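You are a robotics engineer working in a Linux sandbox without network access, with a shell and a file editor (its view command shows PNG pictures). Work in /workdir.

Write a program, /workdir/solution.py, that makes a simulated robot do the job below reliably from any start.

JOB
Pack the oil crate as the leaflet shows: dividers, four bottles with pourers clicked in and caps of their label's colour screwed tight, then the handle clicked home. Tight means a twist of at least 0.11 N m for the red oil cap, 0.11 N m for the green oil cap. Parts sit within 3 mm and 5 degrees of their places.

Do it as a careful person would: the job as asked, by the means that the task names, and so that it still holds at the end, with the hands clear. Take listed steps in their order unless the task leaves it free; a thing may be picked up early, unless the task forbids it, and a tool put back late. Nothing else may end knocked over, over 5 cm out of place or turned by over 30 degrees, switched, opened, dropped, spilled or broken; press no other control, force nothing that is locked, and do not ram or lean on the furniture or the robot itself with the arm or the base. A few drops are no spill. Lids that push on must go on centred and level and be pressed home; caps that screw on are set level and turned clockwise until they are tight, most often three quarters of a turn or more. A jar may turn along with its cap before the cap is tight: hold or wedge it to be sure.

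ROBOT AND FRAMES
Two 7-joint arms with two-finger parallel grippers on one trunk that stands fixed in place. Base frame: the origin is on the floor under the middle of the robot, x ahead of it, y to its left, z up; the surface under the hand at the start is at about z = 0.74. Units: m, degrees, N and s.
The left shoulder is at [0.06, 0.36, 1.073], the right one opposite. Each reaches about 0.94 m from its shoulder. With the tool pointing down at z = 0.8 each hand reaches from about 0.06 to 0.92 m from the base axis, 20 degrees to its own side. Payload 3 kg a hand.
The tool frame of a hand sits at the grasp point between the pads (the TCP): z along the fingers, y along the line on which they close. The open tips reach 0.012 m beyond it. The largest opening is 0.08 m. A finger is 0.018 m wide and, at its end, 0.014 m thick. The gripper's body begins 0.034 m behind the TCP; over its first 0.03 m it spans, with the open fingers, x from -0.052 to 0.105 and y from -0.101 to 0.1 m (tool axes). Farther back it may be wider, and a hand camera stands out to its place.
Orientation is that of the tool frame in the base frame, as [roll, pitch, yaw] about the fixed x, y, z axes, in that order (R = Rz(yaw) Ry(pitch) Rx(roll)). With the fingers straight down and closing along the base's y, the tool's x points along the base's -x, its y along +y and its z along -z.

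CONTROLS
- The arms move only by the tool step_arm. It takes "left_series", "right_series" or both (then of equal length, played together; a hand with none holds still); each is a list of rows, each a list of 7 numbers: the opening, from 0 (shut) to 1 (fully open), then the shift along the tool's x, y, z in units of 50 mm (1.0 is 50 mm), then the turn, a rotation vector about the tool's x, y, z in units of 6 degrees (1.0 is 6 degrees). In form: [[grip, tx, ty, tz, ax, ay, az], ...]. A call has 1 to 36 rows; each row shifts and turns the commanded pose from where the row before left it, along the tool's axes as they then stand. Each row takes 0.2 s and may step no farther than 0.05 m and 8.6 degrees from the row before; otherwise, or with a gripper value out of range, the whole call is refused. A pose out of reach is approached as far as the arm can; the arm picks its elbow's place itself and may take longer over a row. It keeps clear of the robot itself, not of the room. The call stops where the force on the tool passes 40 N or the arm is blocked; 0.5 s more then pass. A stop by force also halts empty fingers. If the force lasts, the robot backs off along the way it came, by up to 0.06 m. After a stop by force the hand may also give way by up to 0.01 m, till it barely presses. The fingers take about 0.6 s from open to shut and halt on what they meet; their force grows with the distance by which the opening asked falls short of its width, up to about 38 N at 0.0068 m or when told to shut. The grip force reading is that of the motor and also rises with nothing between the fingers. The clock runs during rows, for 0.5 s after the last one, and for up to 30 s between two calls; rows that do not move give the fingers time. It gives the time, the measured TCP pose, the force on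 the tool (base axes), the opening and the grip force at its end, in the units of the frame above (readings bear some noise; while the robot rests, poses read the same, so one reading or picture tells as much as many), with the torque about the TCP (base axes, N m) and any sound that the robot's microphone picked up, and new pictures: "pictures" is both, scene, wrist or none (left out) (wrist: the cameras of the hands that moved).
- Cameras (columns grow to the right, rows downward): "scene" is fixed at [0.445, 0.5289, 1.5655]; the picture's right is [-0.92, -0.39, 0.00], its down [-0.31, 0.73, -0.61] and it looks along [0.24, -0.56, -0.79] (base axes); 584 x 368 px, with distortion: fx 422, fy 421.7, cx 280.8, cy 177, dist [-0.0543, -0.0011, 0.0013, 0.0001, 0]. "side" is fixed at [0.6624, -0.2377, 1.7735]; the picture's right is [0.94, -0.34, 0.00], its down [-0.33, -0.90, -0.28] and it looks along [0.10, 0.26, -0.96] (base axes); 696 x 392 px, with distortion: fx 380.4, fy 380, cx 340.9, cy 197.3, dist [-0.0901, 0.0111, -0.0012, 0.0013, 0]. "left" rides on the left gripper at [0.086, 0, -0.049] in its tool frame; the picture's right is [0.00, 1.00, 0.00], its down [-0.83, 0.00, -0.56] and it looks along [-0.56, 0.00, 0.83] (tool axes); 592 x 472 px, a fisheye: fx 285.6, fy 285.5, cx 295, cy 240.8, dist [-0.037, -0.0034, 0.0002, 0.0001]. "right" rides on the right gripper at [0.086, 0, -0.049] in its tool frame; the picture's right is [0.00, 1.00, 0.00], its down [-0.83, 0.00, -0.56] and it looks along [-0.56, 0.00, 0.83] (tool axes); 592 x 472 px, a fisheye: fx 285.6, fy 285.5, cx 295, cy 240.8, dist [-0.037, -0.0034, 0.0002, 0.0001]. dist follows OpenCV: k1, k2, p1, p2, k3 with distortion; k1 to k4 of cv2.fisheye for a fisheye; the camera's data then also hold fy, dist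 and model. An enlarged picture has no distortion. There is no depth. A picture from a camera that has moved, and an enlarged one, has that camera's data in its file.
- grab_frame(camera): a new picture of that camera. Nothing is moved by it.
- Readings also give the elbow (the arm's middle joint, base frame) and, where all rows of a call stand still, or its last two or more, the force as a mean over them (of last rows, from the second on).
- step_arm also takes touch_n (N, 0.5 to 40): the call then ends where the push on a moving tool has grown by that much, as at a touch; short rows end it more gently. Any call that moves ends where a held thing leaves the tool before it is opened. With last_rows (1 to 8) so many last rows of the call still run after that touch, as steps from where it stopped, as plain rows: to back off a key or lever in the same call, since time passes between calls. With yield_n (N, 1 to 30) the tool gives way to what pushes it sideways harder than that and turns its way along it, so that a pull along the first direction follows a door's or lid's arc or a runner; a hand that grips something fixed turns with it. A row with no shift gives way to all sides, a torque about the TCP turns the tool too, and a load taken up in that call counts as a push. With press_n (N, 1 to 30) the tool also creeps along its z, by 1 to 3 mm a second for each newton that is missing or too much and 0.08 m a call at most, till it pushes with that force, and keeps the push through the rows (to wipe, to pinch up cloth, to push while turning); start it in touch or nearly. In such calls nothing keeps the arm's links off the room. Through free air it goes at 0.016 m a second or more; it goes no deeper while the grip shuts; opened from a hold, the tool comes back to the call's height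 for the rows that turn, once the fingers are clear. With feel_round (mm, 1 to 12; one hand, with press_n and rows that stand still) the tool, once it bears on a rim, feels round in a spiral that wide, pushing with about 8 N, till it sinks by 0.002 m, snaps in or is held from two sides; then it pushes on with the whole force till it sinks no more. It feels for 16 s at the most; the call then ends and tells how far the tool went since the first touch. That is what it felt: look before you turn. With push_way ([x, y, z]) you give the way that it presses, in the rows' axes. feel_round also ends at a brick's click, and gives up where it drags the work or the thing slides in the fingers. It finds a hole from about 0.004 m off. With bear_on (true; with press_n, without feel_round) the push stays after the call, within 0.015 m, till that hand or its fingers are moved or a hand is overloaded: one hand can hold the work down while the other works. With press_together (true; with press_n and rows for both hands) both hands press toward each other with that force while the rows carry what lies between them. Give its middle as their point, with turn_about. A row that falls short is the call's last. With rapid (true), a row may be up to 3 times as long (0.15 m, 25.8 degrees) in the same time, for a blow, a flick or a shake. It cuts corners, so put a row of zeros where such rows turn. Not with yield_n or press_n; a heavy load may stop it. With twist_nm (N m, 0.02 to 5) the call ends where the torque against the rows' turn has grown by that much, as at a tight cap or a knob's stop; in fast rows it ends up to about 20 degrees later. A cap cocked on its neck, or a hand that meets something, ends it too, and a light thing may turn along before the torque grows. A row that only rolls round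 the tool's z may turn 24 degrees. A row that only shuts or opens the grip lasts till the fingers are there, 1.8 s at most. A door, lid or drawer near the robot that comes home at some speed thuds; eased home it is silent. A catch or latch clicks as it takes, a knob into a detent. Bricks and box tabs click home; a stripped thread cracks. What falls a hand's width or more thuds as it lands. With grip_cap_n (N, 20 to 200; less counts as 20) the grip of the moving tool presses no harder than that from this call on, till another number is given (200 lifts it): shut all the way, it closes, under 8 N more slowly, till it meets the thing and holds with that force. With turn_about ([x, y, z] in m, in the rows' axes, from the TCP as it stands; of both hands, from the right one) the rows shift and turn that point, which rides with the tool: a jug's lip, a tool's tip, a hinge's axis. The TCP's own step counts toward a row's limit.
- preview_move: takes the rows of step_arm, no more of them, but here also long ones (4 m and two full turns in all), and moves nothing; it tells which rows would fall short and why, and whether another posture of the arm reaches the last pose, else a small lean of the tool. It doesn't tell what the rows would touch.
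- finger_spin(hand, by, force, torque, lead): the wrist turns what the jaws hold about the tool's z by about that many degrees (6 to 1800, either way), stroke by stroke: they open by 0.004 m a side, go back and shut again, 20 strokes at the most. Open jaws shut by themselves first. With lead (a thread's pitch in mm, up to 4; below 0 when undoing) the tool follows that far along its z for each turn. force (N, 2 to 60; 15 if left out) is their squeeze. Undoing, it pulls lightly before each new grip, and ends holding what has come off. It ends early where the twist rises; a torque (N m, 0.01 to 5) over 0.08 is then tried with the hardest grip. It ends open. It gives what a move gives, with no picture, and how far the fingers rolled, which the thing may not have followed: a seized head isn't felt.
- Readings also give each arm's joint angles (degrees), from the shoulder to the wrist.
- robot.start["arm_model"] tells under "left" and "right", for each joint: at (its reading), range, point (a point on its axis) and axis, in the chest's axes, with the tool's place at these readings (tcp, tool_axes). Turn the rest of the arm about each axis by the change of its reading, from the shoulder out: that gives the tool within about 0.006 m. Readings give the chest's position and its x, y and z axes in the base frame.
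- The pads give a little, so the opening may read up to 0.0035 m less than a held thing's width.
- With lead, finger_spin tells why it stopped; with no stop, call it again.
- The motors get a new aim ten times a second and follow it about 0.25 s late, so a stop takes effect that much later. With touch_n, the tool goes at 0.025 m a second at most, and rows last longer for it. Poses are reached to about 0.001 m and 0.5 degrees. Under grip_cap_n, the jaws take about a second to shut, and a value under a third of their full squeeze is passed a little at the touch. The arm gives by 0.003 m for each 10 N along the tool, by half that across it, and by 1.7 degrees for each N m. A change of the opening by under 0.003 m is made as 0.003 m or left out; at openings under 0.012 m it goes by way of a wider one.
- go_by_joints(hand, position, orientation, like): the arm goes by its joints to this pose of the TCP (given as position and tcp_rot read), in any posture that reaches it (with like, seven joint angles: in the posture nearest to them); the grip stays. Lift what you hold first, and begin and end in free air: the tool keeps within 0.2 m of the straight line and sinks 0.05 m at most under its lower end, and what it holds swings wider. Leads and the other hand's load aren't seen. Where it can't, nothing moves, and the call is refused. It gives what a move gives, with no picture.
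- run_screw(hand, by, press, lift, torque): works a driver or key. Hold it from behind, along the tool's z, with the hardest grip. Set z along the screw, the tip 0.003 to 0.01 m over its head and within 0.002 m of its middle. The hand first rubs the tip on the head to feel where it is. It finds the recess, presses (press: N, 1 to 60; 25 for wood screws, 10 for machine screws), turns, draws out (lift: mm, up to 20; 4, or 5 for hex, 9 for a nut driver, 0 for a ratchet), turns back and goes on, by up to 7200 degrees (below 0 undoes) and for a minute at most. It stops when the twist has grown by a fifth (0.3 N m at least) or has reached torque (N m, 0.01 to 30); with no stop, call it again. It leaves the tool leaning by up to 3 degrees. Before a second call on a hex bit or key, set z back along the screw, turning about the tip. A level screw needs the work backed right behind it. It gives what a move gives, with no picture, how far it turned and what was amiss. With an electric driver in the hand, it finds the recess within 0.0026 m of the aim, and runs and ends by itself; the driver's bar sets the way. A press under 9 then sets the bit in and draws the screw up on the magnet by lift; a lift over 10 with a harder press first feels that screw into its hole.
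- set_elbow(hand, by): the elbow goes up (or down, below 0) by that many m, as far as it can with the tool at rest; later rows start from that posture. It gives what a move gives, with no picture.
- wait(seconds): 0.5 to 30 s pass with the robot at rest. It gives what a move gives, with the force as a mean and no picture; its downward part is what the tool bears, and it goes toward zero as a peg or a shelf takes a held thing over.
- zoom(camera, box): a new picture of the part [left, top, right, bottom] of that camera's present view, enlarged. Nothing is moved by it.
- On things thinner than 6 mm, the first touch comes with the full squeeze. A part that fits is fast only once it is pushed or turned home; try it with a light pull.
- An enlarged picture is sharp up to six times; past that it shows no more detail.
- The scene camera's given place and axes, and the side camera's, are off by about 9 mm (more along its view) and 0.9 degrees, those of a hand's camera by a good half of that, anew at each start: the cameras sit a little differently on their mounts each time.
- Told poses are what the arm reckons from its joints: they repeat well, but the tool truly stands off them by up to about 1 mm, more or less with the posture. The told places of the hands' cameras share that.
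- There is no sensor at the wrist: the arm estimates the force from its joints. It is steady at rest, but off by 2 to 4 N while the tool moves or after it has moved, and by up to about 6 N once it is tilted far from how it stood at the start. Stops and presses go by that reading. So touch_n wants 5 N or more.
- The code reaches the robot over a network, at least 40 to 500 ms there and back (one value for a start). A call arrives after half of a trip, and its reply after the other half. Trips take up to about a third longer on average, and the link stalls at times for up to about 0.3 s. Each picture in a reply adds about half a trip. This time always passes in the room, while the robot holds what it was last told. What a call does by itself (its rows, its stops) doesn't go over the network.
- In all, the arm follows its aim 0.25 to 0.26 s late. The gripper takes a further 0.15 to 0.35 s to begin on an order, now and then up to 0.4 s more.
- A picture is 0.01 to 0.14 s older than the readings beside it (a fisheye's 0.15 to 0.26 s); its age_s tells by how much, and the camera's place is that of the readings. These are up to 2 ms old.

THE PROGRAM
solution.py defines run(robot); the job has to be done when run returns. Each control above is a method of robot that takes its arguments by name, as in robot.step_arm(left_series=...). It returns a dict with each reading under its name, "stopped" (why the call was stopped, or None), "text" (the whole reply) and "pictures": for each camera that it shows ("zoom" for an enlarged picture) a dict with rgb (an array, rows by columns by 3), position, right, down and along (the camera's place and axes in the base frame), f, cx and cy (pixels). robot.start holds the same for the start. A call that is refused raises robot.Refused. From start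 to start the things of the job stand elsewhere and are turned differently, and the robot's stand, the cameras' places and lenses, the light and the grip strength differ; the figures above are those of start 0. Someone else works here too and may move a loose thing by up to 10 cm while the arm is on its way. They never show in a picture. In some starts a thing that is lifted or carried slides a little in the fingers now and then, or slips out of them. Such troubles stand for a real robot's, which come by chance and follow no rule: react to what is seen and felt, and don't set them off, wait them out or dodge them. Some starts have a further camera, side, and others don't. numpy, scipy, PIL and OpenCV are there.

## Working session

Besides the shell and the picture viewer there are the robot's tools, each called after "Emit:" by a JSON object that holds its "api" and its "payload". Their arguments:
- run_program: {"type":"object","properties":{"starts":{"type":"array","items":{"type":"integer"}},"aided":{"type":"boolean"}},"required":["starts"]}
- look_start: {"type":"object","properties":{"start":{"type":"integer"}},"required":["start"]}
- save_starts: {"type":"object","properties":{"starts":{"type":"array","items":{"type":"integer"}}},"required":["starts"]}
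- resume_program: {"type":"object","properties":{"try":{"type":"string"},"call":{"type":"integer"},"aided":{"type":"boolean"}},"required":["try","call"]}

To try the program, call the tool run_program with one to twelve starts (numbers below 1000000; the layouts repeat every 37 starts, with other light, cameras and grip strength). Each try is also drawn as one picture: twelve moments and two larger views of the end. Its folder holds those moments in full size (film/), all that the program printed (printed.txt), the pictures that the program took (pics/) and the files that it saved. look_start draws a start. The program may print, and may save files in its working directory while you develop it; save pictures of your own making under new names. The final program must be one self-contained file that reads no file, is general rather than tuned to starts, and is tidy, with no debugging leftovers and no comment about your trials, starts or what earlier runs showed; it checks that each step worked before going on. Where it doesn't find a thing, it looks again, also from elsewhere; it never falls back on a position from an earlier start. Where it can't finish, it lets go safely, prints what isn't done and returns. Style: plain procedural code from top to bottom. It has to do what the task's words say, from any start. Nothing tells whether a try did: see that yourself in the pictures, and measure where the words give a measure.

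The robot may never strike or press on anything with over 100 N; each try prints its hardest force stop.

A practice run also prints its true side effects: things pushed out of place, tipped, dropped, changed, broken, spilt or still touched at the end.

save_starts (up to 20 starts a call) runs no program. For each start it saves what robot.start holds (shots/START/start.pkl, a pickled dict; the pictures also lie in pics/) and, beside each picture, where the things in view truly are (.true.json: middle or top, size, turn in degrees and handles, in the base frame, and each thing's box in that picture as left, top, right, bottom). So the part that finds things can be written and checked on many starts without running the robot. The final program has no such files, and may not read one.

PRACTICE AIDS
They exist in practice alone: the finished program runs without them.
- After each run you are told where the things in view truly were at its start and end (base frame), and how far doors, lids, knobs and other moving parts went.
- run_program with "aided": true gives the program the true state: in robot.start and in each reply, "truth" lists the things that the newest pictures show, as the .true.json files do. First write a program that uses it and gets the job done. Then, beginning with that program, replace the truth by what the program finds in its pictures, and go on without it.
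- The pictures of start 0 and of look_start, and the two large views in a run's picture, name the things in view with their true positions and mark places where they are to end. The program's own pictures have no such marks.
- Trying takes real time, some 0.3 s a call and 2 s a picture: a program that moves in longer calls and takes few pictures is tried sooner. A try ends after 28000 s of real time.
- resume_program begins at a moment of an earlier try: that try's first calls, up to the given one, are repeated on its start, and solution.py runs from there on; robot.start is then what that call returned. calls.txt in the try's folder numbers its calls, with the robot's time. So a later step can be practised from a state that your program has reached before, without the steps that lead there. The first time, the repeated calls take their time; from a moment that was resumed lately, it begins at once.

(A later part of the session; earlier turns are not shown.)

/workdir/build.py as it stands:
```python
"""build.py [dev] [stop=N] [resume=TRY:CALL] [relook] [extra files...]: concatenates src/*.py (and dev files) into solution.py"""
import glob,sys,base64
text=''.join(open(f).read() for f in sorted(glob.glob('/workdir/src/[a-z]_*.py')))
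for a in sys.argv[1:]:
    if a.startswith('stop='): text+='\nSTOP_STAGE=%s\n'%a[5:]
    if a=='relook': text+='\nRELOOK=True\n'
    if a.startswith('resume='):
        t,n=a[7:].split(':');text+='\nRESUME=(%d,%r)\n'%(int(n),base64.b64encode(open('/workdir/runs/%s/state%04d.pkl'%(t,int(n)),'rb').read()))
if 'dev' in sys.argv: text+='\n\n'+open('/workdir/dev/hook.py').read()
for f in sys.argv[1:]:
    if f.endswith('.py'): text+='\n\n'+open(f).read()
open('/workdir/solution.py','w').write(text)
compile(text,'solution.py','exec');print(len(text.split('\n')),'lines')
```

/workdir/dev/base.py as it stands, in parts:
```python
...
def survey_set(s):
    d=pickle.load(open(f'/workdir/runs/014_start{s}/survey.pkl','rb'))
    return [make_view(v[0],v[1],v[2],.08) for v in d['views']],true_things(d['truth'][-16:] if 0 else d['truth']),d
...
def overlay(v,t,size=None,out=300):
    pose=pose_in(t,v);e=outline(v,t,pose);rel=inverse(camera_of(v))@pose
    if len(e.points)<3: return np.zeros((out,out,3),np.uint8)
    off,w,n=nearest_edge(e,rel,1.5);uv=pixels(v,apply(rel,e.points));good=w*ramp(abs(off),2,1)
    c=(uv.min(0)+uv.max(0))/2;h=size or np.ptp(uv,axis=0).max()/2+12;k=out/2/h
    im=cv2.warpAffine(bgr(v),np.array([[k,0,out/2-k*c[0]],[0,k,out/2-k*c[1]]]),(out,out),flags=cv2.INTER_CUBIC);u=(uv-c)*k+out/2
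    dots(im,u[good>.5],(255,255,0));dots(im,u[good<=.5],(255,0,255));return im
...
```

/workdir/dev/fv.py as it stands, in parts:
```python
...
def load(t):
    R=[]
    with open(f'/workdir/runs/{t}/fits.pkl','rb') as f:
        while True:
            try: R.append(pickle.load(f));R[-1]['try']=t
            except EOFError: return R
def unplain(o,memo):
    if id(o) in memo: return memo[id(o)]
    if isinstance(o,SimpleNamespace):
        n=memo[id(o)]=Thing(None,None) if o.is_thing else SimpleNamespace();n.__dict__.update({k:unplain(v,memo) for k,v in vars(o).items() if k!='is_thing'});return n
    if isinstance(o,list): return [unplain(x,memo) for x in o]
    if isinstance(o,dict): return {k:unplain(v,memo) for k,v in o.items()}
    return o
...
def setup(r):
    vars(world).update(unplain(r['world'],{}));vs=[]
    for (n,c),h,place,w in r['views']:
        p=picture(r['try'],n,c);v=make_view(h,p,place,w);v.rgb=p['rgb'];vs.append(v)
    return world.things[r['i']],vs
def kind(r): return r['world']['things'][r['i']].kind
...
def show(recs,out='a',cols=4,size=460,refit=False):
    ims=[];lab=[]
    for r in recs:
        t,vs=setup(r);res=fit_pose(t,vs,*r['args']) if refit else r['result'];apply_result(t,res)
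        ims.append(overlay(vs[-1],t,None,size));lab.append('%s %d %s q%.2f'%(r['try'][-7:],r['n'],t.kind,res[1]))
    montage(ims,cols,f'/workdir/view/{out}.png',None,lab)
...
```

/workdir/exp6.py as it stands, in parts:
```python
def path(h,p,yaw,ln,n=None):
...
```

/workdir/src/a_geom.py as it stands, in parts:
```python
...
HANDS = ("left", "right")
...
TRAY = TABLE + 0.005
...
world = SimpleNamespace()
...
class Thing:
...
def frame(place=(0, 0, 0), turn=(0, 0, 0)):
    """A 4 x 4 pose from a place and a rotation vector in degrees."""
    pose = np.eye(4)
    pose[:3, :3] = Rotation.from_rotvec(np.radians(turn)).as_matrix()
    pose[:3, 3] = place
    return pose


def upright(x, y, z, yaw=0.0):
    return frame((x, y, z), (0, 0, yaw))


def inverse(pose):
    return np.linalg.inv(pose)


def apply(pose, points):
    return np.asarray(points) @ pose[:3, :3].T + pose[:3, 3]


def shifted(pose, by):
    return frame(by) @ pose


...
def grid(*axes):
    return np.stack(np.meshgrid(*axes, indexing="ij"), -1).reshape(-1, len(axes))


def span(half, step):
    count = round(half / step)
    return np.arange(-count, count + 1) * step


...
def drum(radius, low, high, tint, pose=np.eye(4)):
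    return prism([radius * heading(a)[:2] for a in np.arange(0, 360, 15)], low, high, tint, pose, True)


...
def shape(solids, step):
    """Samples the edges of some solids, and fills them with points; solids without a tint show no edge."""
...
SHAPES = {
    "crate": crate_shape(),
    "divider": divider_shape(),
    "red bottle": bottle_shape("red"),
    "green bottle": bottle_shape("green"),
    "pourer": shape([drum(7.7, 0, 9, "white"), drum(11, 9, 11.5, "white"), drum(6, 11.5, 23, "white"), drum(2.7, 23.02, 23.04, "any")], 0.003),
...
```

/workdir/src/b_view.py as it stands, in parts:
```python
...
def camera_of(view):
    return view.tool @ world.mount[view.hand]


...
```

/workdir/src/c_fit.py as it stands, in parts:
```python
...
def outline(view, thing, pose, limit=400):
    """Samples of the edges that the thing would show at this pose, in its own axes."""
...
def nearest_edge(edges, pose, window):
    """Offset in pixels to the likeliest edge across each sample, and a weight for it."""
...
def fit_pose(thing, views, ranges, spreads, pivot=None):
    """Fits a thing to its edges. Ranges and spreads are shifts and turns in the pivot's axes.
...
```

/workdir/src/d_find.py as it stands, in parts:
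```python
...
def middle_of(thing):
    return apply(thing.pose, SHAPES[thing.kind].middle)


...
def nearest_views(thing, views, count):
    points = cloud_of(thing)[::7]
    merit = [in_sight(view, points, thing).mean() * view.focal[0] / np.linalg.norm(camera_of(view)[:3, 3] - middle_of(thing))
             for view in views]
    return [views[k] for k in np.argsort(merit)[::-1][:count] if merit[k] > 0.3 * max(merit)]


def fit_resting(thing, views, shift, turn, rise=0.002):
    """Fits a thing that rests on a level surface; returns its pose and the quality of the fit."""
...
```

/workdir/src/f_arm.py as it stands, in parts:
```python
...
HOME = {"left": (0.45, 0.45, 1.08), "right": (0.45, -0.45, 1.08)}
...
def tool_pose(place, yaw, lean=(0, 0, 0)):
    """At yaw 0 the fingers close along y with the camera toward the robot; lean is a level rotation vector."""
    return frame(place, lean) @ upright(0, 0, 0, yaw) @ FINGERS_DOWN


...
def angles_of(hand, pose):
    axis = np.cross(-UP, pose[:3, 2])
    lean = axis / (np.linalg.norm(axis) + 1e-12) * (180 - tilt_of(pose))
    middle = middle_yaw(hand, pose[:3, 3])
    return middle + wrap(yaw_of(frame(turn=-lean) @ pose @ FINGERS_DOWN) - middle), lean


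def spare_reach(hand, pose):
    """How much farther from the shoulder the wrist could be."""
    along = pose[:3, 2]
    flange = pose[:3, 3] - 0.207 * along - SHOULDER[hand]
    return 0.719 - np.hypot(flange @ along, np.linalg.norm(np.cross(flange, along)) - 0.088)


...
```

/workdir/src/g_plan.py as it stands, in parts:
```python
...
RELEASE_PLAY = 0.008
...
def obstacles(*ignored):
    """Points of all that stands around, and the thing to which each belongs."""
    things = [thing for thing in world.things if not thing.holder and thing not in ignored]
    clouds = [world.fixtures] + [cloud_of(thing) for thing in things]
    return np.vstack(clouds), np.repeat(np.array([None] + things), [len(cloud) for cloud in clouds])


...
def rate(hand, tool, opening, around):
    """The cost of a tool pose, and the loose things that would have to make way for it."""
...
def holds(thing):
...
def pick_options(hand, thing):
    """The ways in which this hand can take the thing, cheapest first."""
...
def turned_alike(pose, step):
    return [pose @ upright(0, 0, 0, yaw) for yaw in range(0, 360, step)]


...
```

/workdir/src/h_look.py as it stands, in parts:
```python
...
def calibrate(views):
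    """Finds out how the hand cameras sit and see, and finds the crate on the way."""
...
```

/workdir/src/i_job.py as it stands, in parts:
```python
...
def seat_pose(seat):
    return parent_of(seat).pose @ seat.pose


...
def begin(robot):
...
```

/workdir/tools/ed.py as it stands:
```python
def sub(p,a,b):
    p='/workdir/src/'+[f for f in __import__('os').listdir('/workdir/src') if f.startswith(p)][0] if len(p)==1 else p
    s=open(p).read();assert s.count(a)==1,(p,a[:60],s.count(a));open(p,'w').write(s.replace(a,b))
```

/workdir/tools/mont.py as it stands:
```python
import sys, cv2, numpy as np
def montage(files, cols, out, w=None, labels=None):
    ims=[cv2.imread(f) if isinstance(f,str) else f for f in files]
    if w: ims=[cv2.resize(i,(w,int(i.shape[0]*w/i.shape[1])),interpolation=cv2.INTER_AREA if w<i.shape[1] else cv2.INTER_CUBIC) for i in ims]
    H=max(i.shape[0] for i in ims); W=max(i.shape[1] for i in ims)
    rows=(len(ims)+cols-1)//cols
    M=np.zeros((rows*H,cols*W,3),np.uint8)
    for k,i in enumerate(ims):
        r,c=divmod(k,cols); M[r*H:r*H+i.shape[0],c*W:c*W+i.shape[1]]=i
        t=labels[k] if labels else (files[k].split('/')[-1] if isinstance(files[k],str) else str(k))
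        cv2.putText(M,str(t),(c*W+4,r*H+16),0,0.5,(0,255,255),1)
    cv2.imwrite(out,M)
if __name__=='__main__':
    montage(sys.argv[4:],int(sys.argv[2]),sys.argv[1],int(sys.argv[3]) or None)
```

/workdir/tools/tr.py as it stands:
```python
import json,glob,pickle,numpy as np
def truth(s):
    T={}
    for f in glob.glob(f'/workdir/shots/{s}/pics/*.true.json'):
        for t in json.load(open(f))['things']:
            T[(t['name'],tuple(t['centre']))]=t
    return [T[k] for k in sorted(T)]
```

View /workdir/view/a.png

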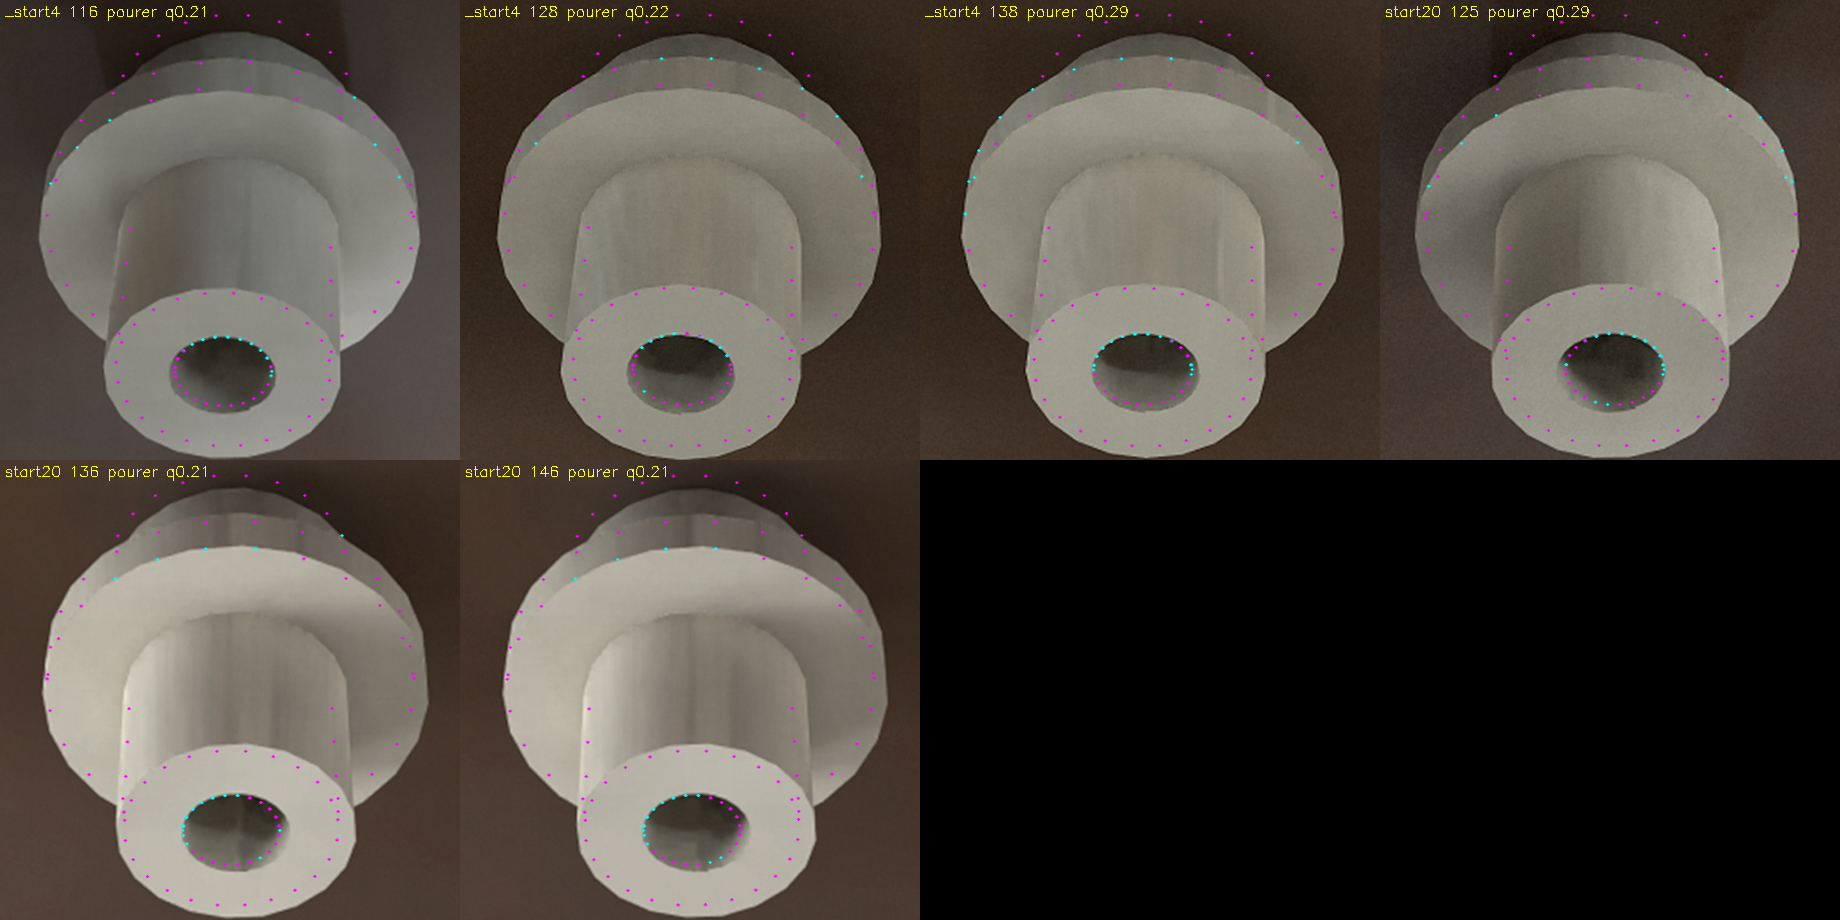

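```bash
cd /workdir && ls runs/025_start18/pics/*zoom.png | head -4; python - <<'E'
import cv2,glob,json,sys
sys.path.insert(0,'tools');from mont import montage
F=sorted(glob.glob('runs/025_start18/pics/*zoom.png'))[:2]
for f in F: print(cv2.imread(f).shape,json.load(open(f[:-4]+'.json')))
montage([cv2.imread(f) for f in F],2,'view/a.png',None,['',''])
E
```

```text
runs/025_start18/pics/014_zoom.png
runs/025_start18/pics/018_zoom.png
runs/025_start18/pics/032_zoom.png
runs/025_start18/pics/035_zoom.png
(592, 592, 3) {'position': [0.6241, 0.4883, 0.8579], 'right': [0.9999, -0.0117, 0.0006], 'down': [-0.01, -0.8259, 0.5638], 'along': [-0.0062, -0.5638, -0.8259], 'f': 584.2, 'cx': 319.7, 'cy': 288.2, 'age_s': 0.224}
(592, 592, 3) {'position': [0.5375, 0.3888, 0.8772], 'right': [-0.1624, 0.9868, -0.0029], 'down': [0.8135, 0.1354, 0.5656], 'along': [0.5585, 0.0895, -0.8247], 'f': 683.2, 'cx': 275.5, 'cy': 356.4, 'age_s': 0.212}
```

View /workdir/view/a.png

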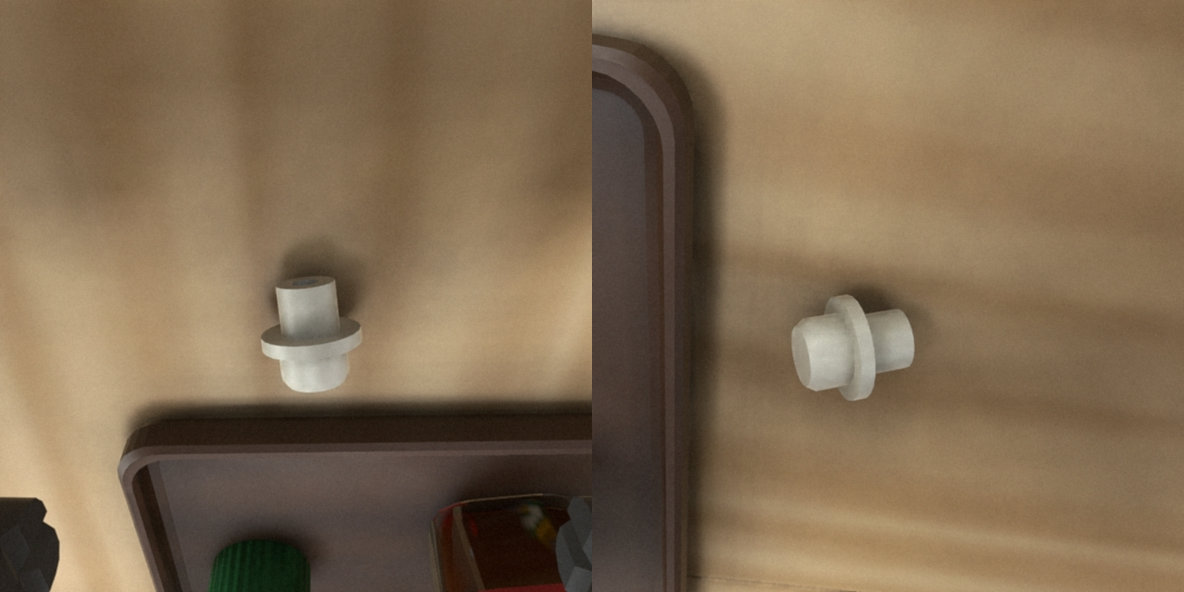

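```bash
cd /workdir/dev && cat > t7.py <<'E'
from fv import *
import base
R=[r for t in ('025_start4','025_start20') for r in load(t) if kind(r)=='pourer'][:8]
def small(v,k):
    v.image=cv2.resize(v.image,None,fx=k,fy=k,interpolation=cv2.INTER_AREA);v.rgb=cv2.resize(v.rgb,None,fx=k,fy=k,interpolation=cv2.INTER_AREA);v.focal=v.focal*k;v.middle=(v.middle+.5)*k-.5;v.maps={};return v
S=[]
for r in R:
    t,vs=setup(r);S.append((dict(vars(world)),t,[small(vs[0],.4)],r['result'][0]))
st=pickle.load(open('/workdir/runs/025_start4/state0007.pkl','rb'))
def model(p):
    SHAPES['pourer']=shape([drum(p[0],0,p[1],'white'),drum(p[2],p[1],p[3],'white'),drum(p[4],p[3],p[5],'white'),drum(p[6],p[5],p[7],'white'),drum(p[8],p[7]+.02,p[7]+.04,'any')],.003)
def score(p):
    model(p);Q=[]
    for w,t,vs,pose in S:
        vars(world).update(w);t.pose=pose
        for i in range(2): t.pose,q,n=fit_pose(t,vs,(0,)*6,(.005,.005,.001,0,0,0))
        e=outline(vs[0],t,t.pose);off,wt,_=nearest_edge(e,inverse(camera_of(vs[0]))@t.pose,1.5);Q.append((wt*np.exp(-.5*(off/.6)**2)).mean())
    return np.mean(Q)
p=np.array([6.5,1.5,7.7,9,11.5,11.5,6.6,23,3.0]);best=score(p);print(best)
for step in (.4,.2,.1,.1):
    for k in (0,2,3,4,5,6,7,8):
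        for s in (1,-1):
            while True:
                c=p.copy();c[k]+=s*step;q=score(c)
                if q>best+1e-4: p,best=c,q
                else: break
    print(p,best,flush=True)
score(p);ims=[]
for w,t,vs,pose in S: vars(world).update(w);ims.append(overlay(vs[0],t,None,400));print(t.pose[:3,3])
montage(ims,4,'/workdir/view/a.png',None,['']*len(ims))
E
time python t7.py
```

```text
0.7069344860064648
[ 6.1  1.5  7.7  9.  11.5 11.9  6.6 23.   3. ] 0.7634821050083318
[ 6.1  1.5  7.7  8.8 11.3 11.9  6.6 23.   3. ] 0.786899461603394
[ 6.1  1.5  7.6  8.8 11.4 11.9  6.6 23.   3. ] 0.7960028746312345
[ 6.1  1.5  7.7  8.8 11.4 11.9  6.6 23.   3. ] 0.8013177002780247
[ 0.534 -0.246  0.745]
[ 0.533 -0.248  0.745]
[ 0.533 -0.248  0.744]
[ 0.533 -0.248  0.744]
[ 0.533 -0.248  0.745]
[ 0.578 -0.198  0.745]
[ 0.578 -0.199  0.746]
[ 0.578 -0.199  0.746]
real	0m18.072s
user	0m18.059s
sys	0m0.157s
```

```bash
cd /workdir && PYTHONPATH=tools python - <<'E'
from ed import sub
sub('a','''    "pourer": shape([drum(7.7, 0, 9, "white"), drum(11, 9, 11.5, "white"), drum(6, 11.5, 23, "white"), drum(2.7, 23.02, 23.04, "any")], 0.003),''',
'''    "pourer": shape([drum(6.2, 0, 1.5, "white"), drum(7.7, 1.5, 9, "white"), drum(11.4, 9, 12, "white"),
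                     drum(6.6, 12, 23, "white"), drum(3, 23.02, 23.04, "any")], 0.003),''')
sub('g','"pourer": 0.012, "cap": 0.032','"pourer": 0.013, "cap": 0.032')
sub('g','"pourer": (0.0103, 0.022)','"pourer": (0.0105, 0.0225)')
sub('f','half = np.clip(np.ptp(spots, axis=0).max() / 2 + 12, 45, 200)','half = np.clip(np.ptp(spots, axis=0).max() / 2 + 12, 140, 200)')
E
cat >> dev/fv.py <<'E'
def load_state(t,n):
    vars(world).update(unplain(pickle.load(open(f'/workdir/runs/{t}/state{n:04d}.pkl','rb')),{}))
    world.reading={h+k:v for h in HANDS for k,v in (('_position',world.aim[h][:3,3]),('_tcp_rot',Rotation.from_matrix(world.aim[h][:3,:3]).as_euler('xyz',degrees=True)),('_gripper_width',world.opening[h]))}
E
cd dev; python - <<'E'
from fv import *
load_state('025_start31',65)
d=[t for t in world.things if t.kind=='divider' and not t.seat][0];print(d.pose)
for h in HANDS:
  for o in pick_options(h,d):
    seat=world.seats[1]
    print(h,o.pick[:3,3],'%.1f'%o.cost,angles_of(h,o.pick),'%.4f'%spare_reach(h,o.pick),[rate(h,t@o.hold,o.width+RELEASE_PLAY,obstacles(d))[0] for t in turned_alike(seat_pose(seat),180)])
for w in holds(d):
    p=d.pose@w.hold@w.lean;print('%.1f %.4f'%(w.cost,spare_reach('left',p)),rate('left',p,.023,obstacles(d))[0],end=' | ')
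E
```

```text
[[-0.001  0.998  0.062  0.856]
 [ 1.     0.001  0.     0.134]
 [ 0.     0.062 -0.998  0.801]
 [ 0.     0.     0.     1.   ]]
3.0 -0.0534 inf | 2.4 -0.0450 inf | 1.8 -0.0368 inf | 1.2 -0.0287 inf | 0.6 -0.0207 inf | 0.0 -0.0129 inf | 0.6 -0.0053 inf | 0.6 -0.0053 inf | 0.0 -0.0129 inf | 0.6 -0.0207 inf | 1.2 -0.0287 inf | 1.8 -0.0368 inf | 2.4 -0.0450 inf | 3.0 -0.0534 inf | 4.0 -0.0577 inf | 3.4 -0.0494 inf | 2.8 -0.0412 inf | 2.2 -0.0332 inf | 1.6 -0.0252 inf | 1.0 -0.0175 inf | 1.6 -0.0099 inf | 1.6 -0.0099 inf | 1.0 -0.0175 inf | 1.6 -0.0252 inf | 2.2 -0.0332 inf | 2.8 -0.0412 inf | 3.4 -0.0494 inf | 4.0 -0.0577 inf | 4.0 -0.0493 inf | 3.4 -0.0409 inf | 2.8 -0.0326 inf | 2.2 -0.0245 inf | 1.6 -0.0165 inf | 1.0 -0.0087 inf | 1.6 -0.0010 inf | 1.6 -0.0010 inf | 1.0 -0.0087 inf | 1.6 -0.0165 inf | 2.2 -0.0245 inf | 2.8 -0.0326 inf | 3.4 -0.0409 inf | 4.0 -0.0493 inf | 
```

```bash
cd /workdir/dev; python - <<'E'
from fv import *
from tr import truth
for s in range(37):
    D=[t for t in truth(s) if 'divider' in t['name']];f=D[1]
    if f['centre'][0]<.83: continue
    out=[]
    for pull,along,roll,pitch in ((0,.016,6,0),(.037,.016,6,0),(.045,.016,6,0),(.045,.03,6,0),(.045,.016,6,12),(.045,.016,0,15),(.045,.03,0,0)):
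        P=upright(f['centre'][0]-pull,f['centre'][1],.745,f['yaw'])
        out.append(max(spare_reach('left',P@frame((0,0,.006),(r*roll,0,0))@frame((a*along,0,.041),(0,p*pitch,0))@tool_pose((0,0,0),0)) for a in (1,-1) for r in (1,-1) for p in (1,-1)))
    print(s,f['centre'][:2],f['yaw'],(np.array(out)*1e3).round())
E
python fv.py 025_start31:22,49,56
```

```text
0 [0.89, 0.235] -90.0 [-10.  27.  34.  36.  38.  15.  12.]
1 [0.89, 0.235] -90.0 [-10.  27.  34.  36.  38.  15.  12.]
2 [0.84, 0.22] -87.0 [38. 74. 82. 85. 88. 67. 61.]
6 [0.84, 0.085] -90.0 [ 4. 39. 46. 51. 58. 38. 28.]
8 [0.84, 0.135] -90.0 [19. 54. 62. 66. 71. 50. 43.]
9 [0.886, 0.28] -88.0 [-1. 36. 44. 45. 47. 24. 22.]
10 [0.84, 0.185] -90.0 [31. 67. 74. 77. 81. 59. 54.]
11 [0.89, 0.185] -90.0 [-18.  18.  26.  29.  32.  10.   5.]
12 [0.891, 0.23] -90.0 [-11.  25.  33.  35.  37.  14.  11.]
14 [0.845, 0.254] -91.0 [37. 73. 81. 82. 83. 60. 58.]
16 [0.83, 0.151] -88.0 [33. 68. 76. 80. 86. 65. 57.]
17 [0.84, 0.085] -90.0 [ 4. 39. 46. 51. 58. 38. 28.]
18 [0.84, 0.235] -90.0 [39. 76. 83. 85. 87. 65. 62.]
21 [0.84, 0.285] -90.0 [45. 81. 89. 90. 90. 67. 66.]
22 [0.84, 0.135] -90.0 [19. 54. 62. 66. 71. 50. 43.]
23 [0.89, 0.235] -90.0 [-10.  27.  34.  36.  38.  15.  12.]
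24 [0.84, 0.235] -90.0 [39. 76. 83. 85. 87. 65. 62.]
26 [0.848, 0.136] -90.0 [12. 47. 55. 58. 63. 43. 35.]
28 [0.89, 0.185] -90.0 [-18.  18.  26.  29.  32.  10.   5.]
29 [0.89, 0.135] -90.0 [-29.   7.  14.  18.  22.   2.  -6.]
30 [0.894, 0.212] -91.0 [-17.  19.  27.  29.  31.   8.   5.]
31 [0.89, 0.135] -90.0 [-29.   7.  14.  18.  22.   2.  -6.]
34 [0.842, 0.203] -89.0 [32. 68. 76. 79. 82. 61. 56.]
35 [0.89, 0.134] -90.0 [-29.   6.  14.  17.  22.   1.  -6.]
36 [0.84, 0.185] -90.0 [31. 67. 74. 77. 81. 59. 54.]
```

```bash
cd /workdir/dev; cat > t8.py <<'E'
from base import *
import base
def fresh():
    begin(SimpleNamespace(start={h+k:v for h in HANDS for k,v in (('_position',HOME[h]),('_tcp_rot',[180,0,180]),('_gripper_width',.08))}))
_is=base.in_sight
for s in map(int,sys.argv[1:]):
    fresh();views,T,d=survey_set(s);calibrate(views);world.things+=[Thing(t.kind,t.pose) for t in T if t.kind!='crate'];out=[]
    for t in [t for t in world.things if t.kind=='divider']:
        p0=t.pose.copy();c=middle_of(t)
        for cut in (0,1):
            base.in_sight=(lambda v,p,a:_is(v,p,a)&(p[:,2]>TRAY+.013)) if cut else _is
            o=[]
            for dx in (-.003,.003):
                t.pose=shifted(p0,(dx,0,0));p,q=fit_resting(t,nearest_views(t,views,4),.008,8);o.append('%4.1f/%4.1f'%((apply(p,SHAPES['divider'].middle)-c)[0]*1e3,np.degrees(p[0,2])*np.sign(p[2,2])))
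            out.append(' '.join(o))
        t.pose=p0
    print(s,' | '.join(out),flush=True)
E
python t8.py 0 1 2 3 4 6 > /tmp/o1 & python t8.py 7 8 9 10 11 12 > /tmp/o2; wait; cat /tmp/o1 /tmp/o2
```

```text
0 -1.7/ 0.4 -1.7/ 0.4 | -1.5/ 0.0 -1.5/ 0.0 | -1.3/-0.9 -1.3/-0.9 | -1.0/-1.7 -0.6/-2.6
7 -0.3/-0.9 -0.3/-0.9 | -1.0/ 0.6 -0.9/ 0.4 | -0.4/-1.0 -0.4/-1.1 | -0.3/-1.2 -0.3/-1.2Traceback (most recent call last):
  File "/workdir/dev/t8.py", line 7, in <module>
    fresh();views,T,d=survey_set(s);calibrate(views);world.things+=[Thing(t.kind,t.pose) for t in T if t.kind!='crate'];out=[]
                                    ~~~~~~~~~^^^^^^^
  File "/workdir/src/h_look.py", line 73, in calibrate
    measure_wood(hand, own[hand])
    ~~~~~~~~~~~~^^^^^^^^^^^^^^^^^
  File "/workdir/src/c_fit.py", line 245, in measure_wood
    world.wood[hand] = np.median(colours[(light > np.percentile(light, 40)) & (yellow > 0.12) & (yellow < 0.5) & (abs(red - 0.15) < 0.17)], axis=0)
                                                  ~~~~~~~~~~~~~^^^^^^^^^^^
    return _quantile_unchecked(
        a, q, axis, out, overwrite_input, method, keepdims, weights)
    return _ureduce(a,
                    func=_quantile_ureduce_func,
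    ...<5 lines>...
                    overwrite_input=overwrite_input,
                    method=method)
    r = func(a, **kwargs)
    result = _quantile(arr,
                       quantiles=q,
    ...<2 lines>...
                       out=out,
                       weights=wgt)
    slices_having_nans = np.isnan(arr[-1, ...])
                                  ~~~^^^^^^^^^
IndexError: index -1 is out of bounds for axis 0 with size 0
Traceback (most recent call last):
  File "/workdir/dev/t8.py", line 7, in <module>
    fresh();views,T,d=survey_set(s);calibrate(views);world.things+=[Thing(t.kind,t.pose) for t in T if t.kind!='crate'];out=[]
                                    ~~~~~~~~~^^^^^^^
  File "/workdir/src/h_look.py", line 73, in calibrate
    measure_wood(hand, own[hand])
    ~~~~~~~~~~~~^^^^^^^^^^^^^^^^^
  File "/workdir/src/c_fit.py", line 245, in measure_wood
    world.wood[hand] = np.median(colours[(light > np.percentile(light, 40)) & (yellow > 0.12) & (yellow < 0.5) & (abs(red - 0.15) < 0.17)], axis=0)
                                                  ~~~~~~~~~~~~~^^^^^^^^^^^
IndexError: index -1 is out of bounds for axis 0 with size 0
```

```bash
cd /workdir && PYTHONPATH=tools python - <<'E'
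from ed import sub
sub('d','sway * (shift > 0), 0, turn)','sway * (len(views) < 3), 0, turn)')
sub('g','grid((0, -0.016, 0.016), (0, 180), span(14, 2))','grid((0, -0.016, 0.016, -0.028, 0.028), (0, 180), span(14, 2))')
sub('i','''    way = next((way for way in np.arange(0, 0.04, 0.002) for pick in picks if spare_reach("left", shifted(pick, way * toward)) > 0.006), 0.04)
    if way < 0.003:
        return False
    way = min(way + 0.008, 0.04)
''','''    way = next((way for way in np.arange(0, LONGEST_DRAW, 0.002) for pick in picks
                if spare_reach("left", shifted(pick, way * toward)) > 0.006), LONGEST_DRAW)
    if way < 0.003:
        return False
    way = min(way + 0.01, LONGEST_DRAW)
''')
sub('i','''# ---------------------------------------------------------------- getting ready

''','''# ---------------------------------------------------------------- getting ready

LONGEST_DRAW = 0.045


''')
E
python build.py dev resume=025_start4:114
```

```text
1833 lines
```

Emit:
{"api": "resume_program", "payload": {"try": "025_start4", "call": 114, "aided": true}}

```text
start 4: the program ran to its end; ended at 1116 s after 214 calls; force stops 0; side effects: none; picture: runs/026_start4/film.png
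truly, at the start (base frame, m): oil gift crate middle [0.633, 0.044, 0.773], turned 124.0 degrees; slotted divider middle [0.695, 0.285, 0.773], turned -90.0 degrees; slotted divider middle [0.74, 0.285, 0.773], turned -90.0 degrees; sesame oil bottle middle [0.646, 0.31, 0.809], turned 94.0 degrees; sesame oil bottle middle [0.603, -0.271, 0.809], turned -91.0 degrees; perilla oil bottle middle [0.588, 0.21, 0.809], turned -28.0 degrees; perilla oil bottle middle [0.618, -0.14, 0.809], turned 92.0 degrees; oil pourer middle [0.539, 0.432, 0.751], turned -157.0 degrees; red oil cap middle [0.516, 0.223, 0.76], turned -102.0 degrees; oil pourer middle [0.533, -0.247, 0.756], turned -91.0 degrees; red oil cap middle [0.511, -0.177, 0.76], turned -134.0 degrees; oil pourer middle [0.452, 0.236, 0.751], turned 53.0 degrees; green oil cap middle [0.505, 0.33, 0.76], turned 169.0 degrees; oil pourer middle [0.564, -0.181, 0.756], turned 153.0 degrees; green oil cap middle [0.472, -0.363, 0.755], turned -43.0 degrees; crate handle middle [0.714, -0.224, 0.825], turned -91.0 degrees
truly, at the end (base frame, m): oil gift crate middle [0.631, 0.047, 0.773], turned 116.0 degrees; slotted divider middle [0.631, 0.047, 0.776], turned -64.0 degrees; slotted divider middle [0.631, 0.047, 0.776], turned -154.0 degrees; sesame oil bottle middle [0.596, 0.06, 0.812], turned 114.0 degrees; sesame oil bottle middle [0.618, 0.011, 0.812], turned -64.0 degrees; perilla oil bottle middle [0.666, 0.035, 0.812], turned -65.0 degrees; perilla oil bottle middle [0.643, 0.082, 0.812], turned 116.0 degrees; oil pourer middle [0.643, 0.082, 0.879], turned -168.0 degrees; red oil cap middle [0.618, 0.011, 0.879], turned -122.0 degrees; red oil cap middle [0.596, 0.06, 0.879], turned -73.0 degrees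; oil pourer middle [0.596, 0.06, 0.879], turned -33.0 degrees; green oil cap middle [0.666, 0.035, 0.879], turned 134.0 degrees; green oil cap middle [0.472, -0.363, 0.755], turned -43.0 degrees; crate handle middle [0.714, -0.224, 0.825], turned -91.0 degrees; divider tray middle [0.625, 0.285, 0.748], turned -90.0 degrees; handle tray middle [0.609, -0.221, 0.752], turned -91.0 degrees
Trouble: the green cap isn't tight.
Trouble: the red cap isn't tight.
Trouble: can't find: red cap.
Trouble: can't find: red cap.
Trouble: can't find: red cap.
Not done: green cap, green cap, red cap, handle.
VERDICT 17 ['green cap OUT', 'handle OUT']
```

```bash
cd /workdir; cut -c1-250 runs/026_start4/log.txt | sed 's/\[-*180.0, /[180, /' | head -120
```

```text
114 258s STATE stage 3 cpu 0
114 258s TAKE right pourer [0.533, -0.247, 0.77] yaw 60 lean 0 -> seat [0.673, 0.037, 0.892] yaw 64 lean 0 cost 0.0
116 264s   locate pourer True q 0.85 n 111 moved [0.6 0.9 0.1] err [0.7 0.5 0.6] yaw 0.0 tilt 0.0/0
118 268s     r  {'touch_n': 8} [0.534, -0.2462, 0.7693] [179.9, 0.2, -119.8] F [0.9, -0.6, 2.0] w 0.0268 []
119 270s   width 0.0118
122 275s   grip pourer True q 0.71 n 172 change [ 0.7 -0.1 -1.1] [-0.3  1.8 -0. ] err [0.5 0.4 1.2] yaw 0.0 tilt 2.0/1
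122 275s   locate crate True q 0.84 n 219 moved [-0.5 -0.4  0.4] err [ 0.9 -0.   0.1] yaw -0.4 tilt 0.0/0
122 275s   locate green bottle True q 0.45 n 151 moved [-0.4  0.8 -0.3] err [ 1.2 -0.2  0.3] yaw -1.9 tilt 0.0/0
124 278s   grip pourer True q 0.70 n 172 change [-0.  0.  0.] [-0.1 -0.2  0. ] err [ 0.8 -0.5  0.8] yaw 0.0 tilt 0.4/2
124 278s   locate crate True q 0.85 n 216 moved [-0.2 -0.  -0.1] err [ 0.7 -0.1 -0. ] yaw -0.4 tilt 0.0/0
124 278s   locate green bottle True q 0.41 n 141 moved [-0.  -0.1 -0.3] err [ 0.9 -0.3 -0.2] yaw -0.7 tilt 0.0/0
129 285s     r  {'touch_n': 6} [0.6718, 0.038, 0.8934] [-179.9, 1.9, -116.5] F [-1.5, -1.6, 3.8] w 0.0118 ['stopped in row 3 (right hand): TOUCH']
129 285s   EASE pourer True h 2.6 wiggles []
130 288s     r  {'press_n': 30} [0.6732, 0.0397, 0.8921] [-179.6, 2.2, -116.5] F [-5.1, -5.5, 29.2] w 0.0118 ['heard: snap']
135 294s   locate pourer True q 0.80 n 204 moved [0.4 2.1 0.3] err [ 0.3  0.7 -0.3] yaw 0.0 tilt 0.0/0
135 294s STATE stage 3 cpu 4
135 294s TAKE right pourer [0.564, -0.181, 0.77] yaw 30 lean 0 -> seat [0.627, 0.009, 0.893] yaw 79 lean 0 cost 0.1
137 299s   locate pourer True q 0.81 n 110 moved [0.4 0.1 0.1] err [0.5 0.5 0.6] yaw 0.0 tilt 0.0/0
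139 304s     r  {'touch_n': 8} [0.5645, -0.1803, 0.7704] [179.9, -0.3, -150.0] F [-0.8, -0.7, 1.7] w 0.0268 []
140 305s   width 0.0118
143 310s   grip pourer True q 0.67 n 172 change [-0.3  0.   0. ] [0.2 1.3 0. ] err [0.1 0.4 0.4] yaw 0.0 tilt 1.1/1
143 310s   locate crate True q 0.87 n 265 moved [ 0.7  0.  -0.3] err [ 1.4 -0.  -0.3] yaw -0.3 tilt 0.0/0
143 310s   locate red bottle True q 0.61 n 192 moved [ 0.3  0.  -0. ] err [ 0.9 -0.3  0.3] yaw -0.7 tilt 0.0/0
148 318s     r  {'touch_n': 6} [0.6283, 0.0091, 0.8941] [179.5, 1.2, -101.4] F [-0.1, -0.2, 4.2] w 0.0118 ['stopped in row 3 (right hand): TOUCH']
148 318s   EASE pourer True h 1.8 wiggles []
149 321s     r  {'press_n': 30} [0.6291, 0.01, 0.892] [180, 1.6, -101.5] F [-4.6, -3.7, 28.4] w 0.0118 ['heard: snap']
154 327s   locate pourer True q 0.79 n 204 moved [0.5 0.3 0.1] err [ 0.4 -0.  -0.1] yaw 0.0 tilt 0.0/0
154 327s STATE stage 3 cpu 6
154 327s TAKE right pourer [0.452, 0.236, 0.765] yaw 180 lean 0 -> seat [0.598, 0.052, 0.892] yaw 109 lean 0 cost 0.3
156 333s   locate pourer True q 0.82 n 110 moved [-0.5  0.1  0.1] err [-0.7  0.2  0.6] yaw 0.0 tilt 0.0/0
158 337s     r  {'touch_n': 8} [0.4514, 0.2367, 0.7661] [-179.7, 0.2, -0.1] F [1.0, -0.2, 3.1] w 0.0268 []
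159 338s   width 0.0114
162 344s   grip pourer True q 0.62 n 176 change [ 0.6 -0.   0.5] [-0.2  1.6 -0. ] err [-0.2  0.1  1.2] yaw 0.0 tilt 1.5/0
162 344s   locate crate True q 0.83 n 174 moved [-0.1  0.4  0.6] err [0.3 0.4 0.3] yaw -0.3 tilt 0.0/0
162 344s   locate red bottle True q 0.56 n 189 moved [-0.3  0.2  0.2] err [0.6 0.6 0.7] yaw -1.2 tilt 0.0/0
167 352s     r  {'touch_n': 6} [0.5979, 0.0528, 0.8948] [-179.9, 2.0, -72.3] F [-1.3, 0.3, 2.1] w 0.0118 ['stopped in row 4 (right hand): TOUCH']
167 352s   EASE pourer True h 1.6 wiggles []
168 354s     r  {'press_n': 30} [0.5988, 0.0547, 0.8922] [-179.4, 2.1, -72.3] F [-3.7, -4.5, 29.9] w 0.0118 ['heard: snap']
173 360s   locate pourer True q 0.80 n 204 moved [ 0.9  0.4 -0.2] err [0.5 1.  0. ] yaw 0.0 tilt 0.0/0
173 360s STATE stage 3 cpu 7
173 360s TAKE left pourer [0.539, 0.433, 0.765] yaw -90 lean 0 -> seat [0.644, 0.084, 0.893] yaw -86 lean 0 cost 0.1
176 372s   locate pourer True q 0.85 n 110 moved [ 0.2 -1.4 -0.1] err [-0.1 -0.5  0.5] yaw 0.0 tilt 0.0/0
178 376s     l  {'touch_n': 8} [0.538, 0.4323, 0.7641] [-179.7, 0.1, 90.4] F [-0.4, -0.7, -2.1] w 0.0272 []
179 378s   width 0.0116
182 383s   grip pourer True q 0.65 n 166 change [-2.1  0.  -0.9] [-0.1  0.9  0. ] err [0.1 0.2 0.9] yaw 0.0 tilt 0.8/0
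182 383s   locate crate True q 0.82 n 257 moved [-0.4  0.8 -0.5] err [-0.1  1.2 -0.2] yaw -0.3 tilt 0.0/0
182 383s   locate green bottle True q 0.59 n 185 moved [-0.8 -0.9  0.1] err [0.6 0.7 0.1] yaw -0.1 tilt 0.0/0
187 391s     l  {'touch_n': 6} [0.6433, 0.0871, 0.8929] [-179.7, 0.9, 94.2] F [-1.3, -0.3, -0.4] w 0.0116 ['stopped in row 3 (left hand): TOUCH']
187 391s   EASE pourer True h 1.8 wiggles []
188 394s     l  {'press_n': 30} [0.6443, 0.0849, 0.8914] [179.8, 1.4, 94.0] F [-9.5, -0.1, 30.5] w 0.0116 ['heard: snap']
193 400s   locate pourer True q 0.81 n 204 moved [ 0.4 -2.3 -0.2] err [-0.  -0.6 -0.6] yaw 0.0 tilt 0.0/0
193 400s STATE stage 4 cpu 9
193 400s TAKE left red cap [0.515, 0.223, 0.772] yaw 0 lean 0 -> seat [0.628, 0.01, 0.891] yaw -12 lean 0 cost 0.2
195 407s   locate red cap True q 0.82 n 51 moved [ 0.2 -0.1  0.1] err [-0.4  0.2  0.1] yaw 0.0 tilt 0.0/0
197 411s     l  {'touch_n': 8} [0.516, 0.2233, 0.7727] [179.8, 0.1, -180.0] F [0.6, 0.2, -0.9] w 0.0477 []
198 413s   width 0.0306
201 418s   grip red cap True q 0.70 n 84 change [-0.4 -0.1  0. ] [0.1 1.8 0. ] err [-0.6 -0.2  0.4] yaw 0.0 tilt 1.9/0
201 418s   locate crate True q 0.84 n 205 moved [-0.1 -0.1 -0.2] err [-0.2  1.  -0.3] yaw -0.5 tilt 0.0/0
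201 418s   locate pourer True q 0.79 n 204 moved [ 0.6 -1.3 -0.2] err [ 0.4 -0.2 -0.4] yaw 0.0 tilt 0.0/0
206 426s     l  {'touch_n': 6} [0.6295, 0.0083, 0.9026] [179.6, 1.7, 168.1] F [0.7, -0.8, -1.7] w 0.0306 ['stopped in row 3 (left hand): TOUCH']
208 428s     l  {'touch_n': 6} [0.6277, 0.0094, 0.9004] [-179.9, 1.8, 168.1] F [1.8, 0.3, -0.9] w 0.0306 ['stopped in row 3 (left hand): TOUCH']
208 428s   EASE red cap True h 9.3 wiggles []
209 430s     l  {'press_n': 5} [0.6273, 0.0089, 0.9002] [179.7, 1.9, 139.6] F [1.2, -1.3, 3.7] w 0.0306 []
210 507s     l finger_spin {'hand': 'left', 'by': 1500, 'force': 20, 'torque': 0.25, 'lead': 3} [0.6239, 0.0102, 0.894] [178.7, -0.9, 38.5] F [-0.3, 0.9, -2.4] w 0.0469 ['fingers rolled: 1036.0', 'strokes: 8', 'stopped: the twist at the wrist rose to
213 510s   locate red cap True q 0.84 n 90 moved [-6.4  0.7 -0.2] err [ 0.   0.5 -0.1] yaw 0.0 tilt 0.0/0
213 510s STATE stage 4 cpu 11
213 510s TAKE left green cap [0.504, 0.331, 0.772] yaw -0 lean 0 -> seat [0.672, 0.041, 0.891] yaw -12 lean 0 cost 0.4
215 517s   locate green cap True q 0.83 n 51 moved [ 0.7 -0.6 -0.1] err [ 0.1  0.1 -0.1] yaw 0.0 tilt 0.0/0
217 521s     l  {'touch_n': 8} [0.505, 0.3302, 0.7722] [179.8, -0.1, 179.8] F [0.2, 0.5, -0.7] w 0.0469 []
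218 523s   width 0.0306
221 528s   grip green cap True q 0.72 n 84 change [-0.5 -0.1 -0.2] [-0.   1.8 -0. ] err [-0.9  0.   0.1] yaw 0.0 tilt 1.9/0
221 528s   locate crate True q 0.82 n 159 moved [-2.7  0.2 -0. ] err [-1.   0.3 -0.3] yaw 0.0 tilt 0.0/0
221 528s   locate pourer True q 0.75 n 202 moved [ 0.4 -1.7 -0.2] err [ 0.3 -0.3 -0.9] yaw 0.0 tilt 0.0/0
223 531s   grip green cap True q 0.71 n 76 change [ 0. -0. -0.] [ 0.1 -0.1  0. ] err [-0.5 -0.1  0.2] yaw 0.0 tilt 0.1/2
223 531s   locate crate True q 0.87 n 139 moved [ 0.1 -0.3 -0. ] err [-0.8  0.  -0.4] yaw 0.0 tilt 0.0/0
223 531s   locate pourer True q 0.85 n 204 moved [ 0.3  0.5 -0.2] err [ 0.7  0.  -1.1] yaw 0.0 tilt 0.0/0
229 544s     l  {'touch_n': 6} [0.6695, 0.0357, 0.9016] [-179.8, 1.6, 162.8] F [-2.7, -0.5, -4.7] w 0.0306 ['stopped in row 3 (left hand): TOUCH']
229 544s   EASE green cap True h 11.5 wiggles ['0.9034>0.2']
230 545s     l  {'press_n': 5} [0.6689, 0.0354, 0.9001] [179.7, 1.6, 133.7] F [-1.9, -0.8, 6.1] w 0.0306 []
231 623s     l finger_spin {'hand': 'left', 'by': 1500, 'force': 20, 'torque': 0.25, 'lead': 3} [0.6674, 0.035, 0.8956] [178.8, -1.4, 15.8] F [0.5, 1.7, -1.9] w 0.0473 ['fingers rolled: 1059.0', 'strokes: 8', 'stopped: the twist at the wrist rose to 
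231 623s TROUBLE the green cap isn't tight
238 649s STOCK missing [] [('green cap', [0.666, 0.035, 0.879], 0)]
238 649s STATE stage 4 cpu 15
238 649s TAKE right red cap [0.511, -0.176, 0.772] yaw 30 lean 0 -> seat [0.596, 0.06, 0.891] yaw 70 lean 0 cost 0.5
241 666s   locate red cap True q 0.82 n 51 moved [ 0.7 -0.1 -0. ] err [ 0.7  1.  -0. ] yaw 0.0 tilt 0.0/0
243 670s     r  {'touch_n': 8} [0.5108, -0.1759, 0.7722] [179.7, -0.3, -150.1] F [-0.1, -1.1, 2.7] w 0.0479 []
244 672s   width 0.0306
247 677s   grip red cap True q 0.67 n 84 change [-0.8 -0.  -1.8] [-0.3  1.3 -0. ] err [0.6 0.6 1.3] yaw 0.0 tilt 1.6/0
247 677s   locate crate True q 0.89 n 193 moved [ 1.3 -0.7 -0.2] err [ 1.4 -0.3 -0.2] yaw -0.2 tilt 0.0/0
247 677s   locate pourer True q 0.81 n 204 moved [-0.9  0.4  0.1] err [ 1.1  0.7 -0.3] yaw 0.0 tilt 0.0/0
252 684s     r  {'touch_n': 6} [0.5955, 0.0587, 0.8993] [-179.9, 1.0, -109.8] F [-1.5, -0.3, 3.8] w 0.0306 ['stopped in row 2 (right hand): TOUCH']
252 684s   EASE red cap True h 9.9 wiggles []
253 686s     r  {'press_n': 5} [0.5948, 0.0591, 0.8992] [179.9, 1.0, -139.0] F [1.1, -2.9, 3.7] w 0.0306 []
254 753s     r finger_spin {'hand': 'right', 'by': 1500, 'force': 20, 'torque': 0.25, 'lead': 3} [0.5934, 0.0589, 0.8914] [179.2, -0.6, 90.4] F [0.2, -1.3, 0.8] w 0.0477 ['fingers rolled: 1030.0', 'strokes: 7']
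254 753s TROUBLE the red cap isn't tight
261 774s   locate red cap False q 0.43 n 196 moved [0. 0. 0.] err [-0.7 -0.4 10. ] yaw 0.0 tilt 0.5/0
261 774s STOCK missing ['red cap'] [('green cap', [0.666, 0.035, 0.879], 0)]
266 803s STOCK missing ['red cap'] [('green cap', [0.666, 0.035, 0.879], 0)]
271 831s STOCK missing ['red cap'] [('green cap', [0.666, 0.034, 0.878], 0)]
276 860s STOCK missing ['red cap'] [('green cap', [0.666, 0.035, 0.879], 0)]
276 860s TROUBLE can't find: red cap
283 891s STOCK missing ['red cap'] [('green cap', [0.666, 0.035, 0.879], 0)]
288 920s STOCK missing ['red cap'] [('green cap', [0.666, 0.034, 0.879], 0)]
293 949s STOCK missing ['red cap'] [('green cap', [0.666, 0.035, 0.878], 0)]
298 978s STOCK missing ['red cap'] [('green cap', [0.666, 0.035, 0.879], 0)]
298 978s TROUBLE can't find: red cap
305 1009s STOCK missing ['red cap'] [('green cap', [0.666, 0.034, 0.879], 0)]
310 1038s STOCK missing ['red cap'] [('green cap', [0.666, 0.035, 0.879], 0)]
315 1066s STOCK missing ['red cap'] [('green cap', [0.666, 0.035, 0.879], 0)]
320 1094s STOCK missing ['red cap'] [('green cap', [0.666, 0.035, 0.879], 0)]
320 1094s TROUBLE can't find: red cap
328 1114s VERDICT 17 ['green cap OUT', 'handle OUT']
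```

```bash
cd /workdir/dev && ls ../runs/026_start4 | paste -sd' '; grep -n "finger_spin" ../runs/026_start4/calls.txt | cut -c1-300; python - <<'E'
from fv import *
R=load('026_start4')
r=[r for r in R if r['n']==213][0]
print([t for t in r['truth'] if 'cap' in t['name']][:2])
show([r for r in R if r['n'] in (195,201,213,215,221,247) and (kind(r)!='crate')][:9],'a',3,520)
E
```

```text
calls.txt film film.png fits.pkl log.txt pics printed.txt solution.py state0114.pkl state0135.pkl state0154.pkl state0173.pkl state0193.pkl state0213.pkl state0238.pkl
210:210 506.9 s finger_spin
231:231 622.6 s finger_spin
254:254 752.6 s finger_spin
[{'name': 'red oil cap', 'centre': [0.622, 0.009, 0.879], 'size': [0.032, 0.032, 0.03], 'yaw': -122.0, 'tilt': 0, 'foot_top_z': [0.864, 0.894]}, {'name': 'red oil cap', 'centre': [0.511, -0.177, 0.76], 'size': [0.032, 0.032, 0.03], 'yaw': -134.0, 'tilt': 0, 'foot_top_z': [0.745, 0.775]}]
```

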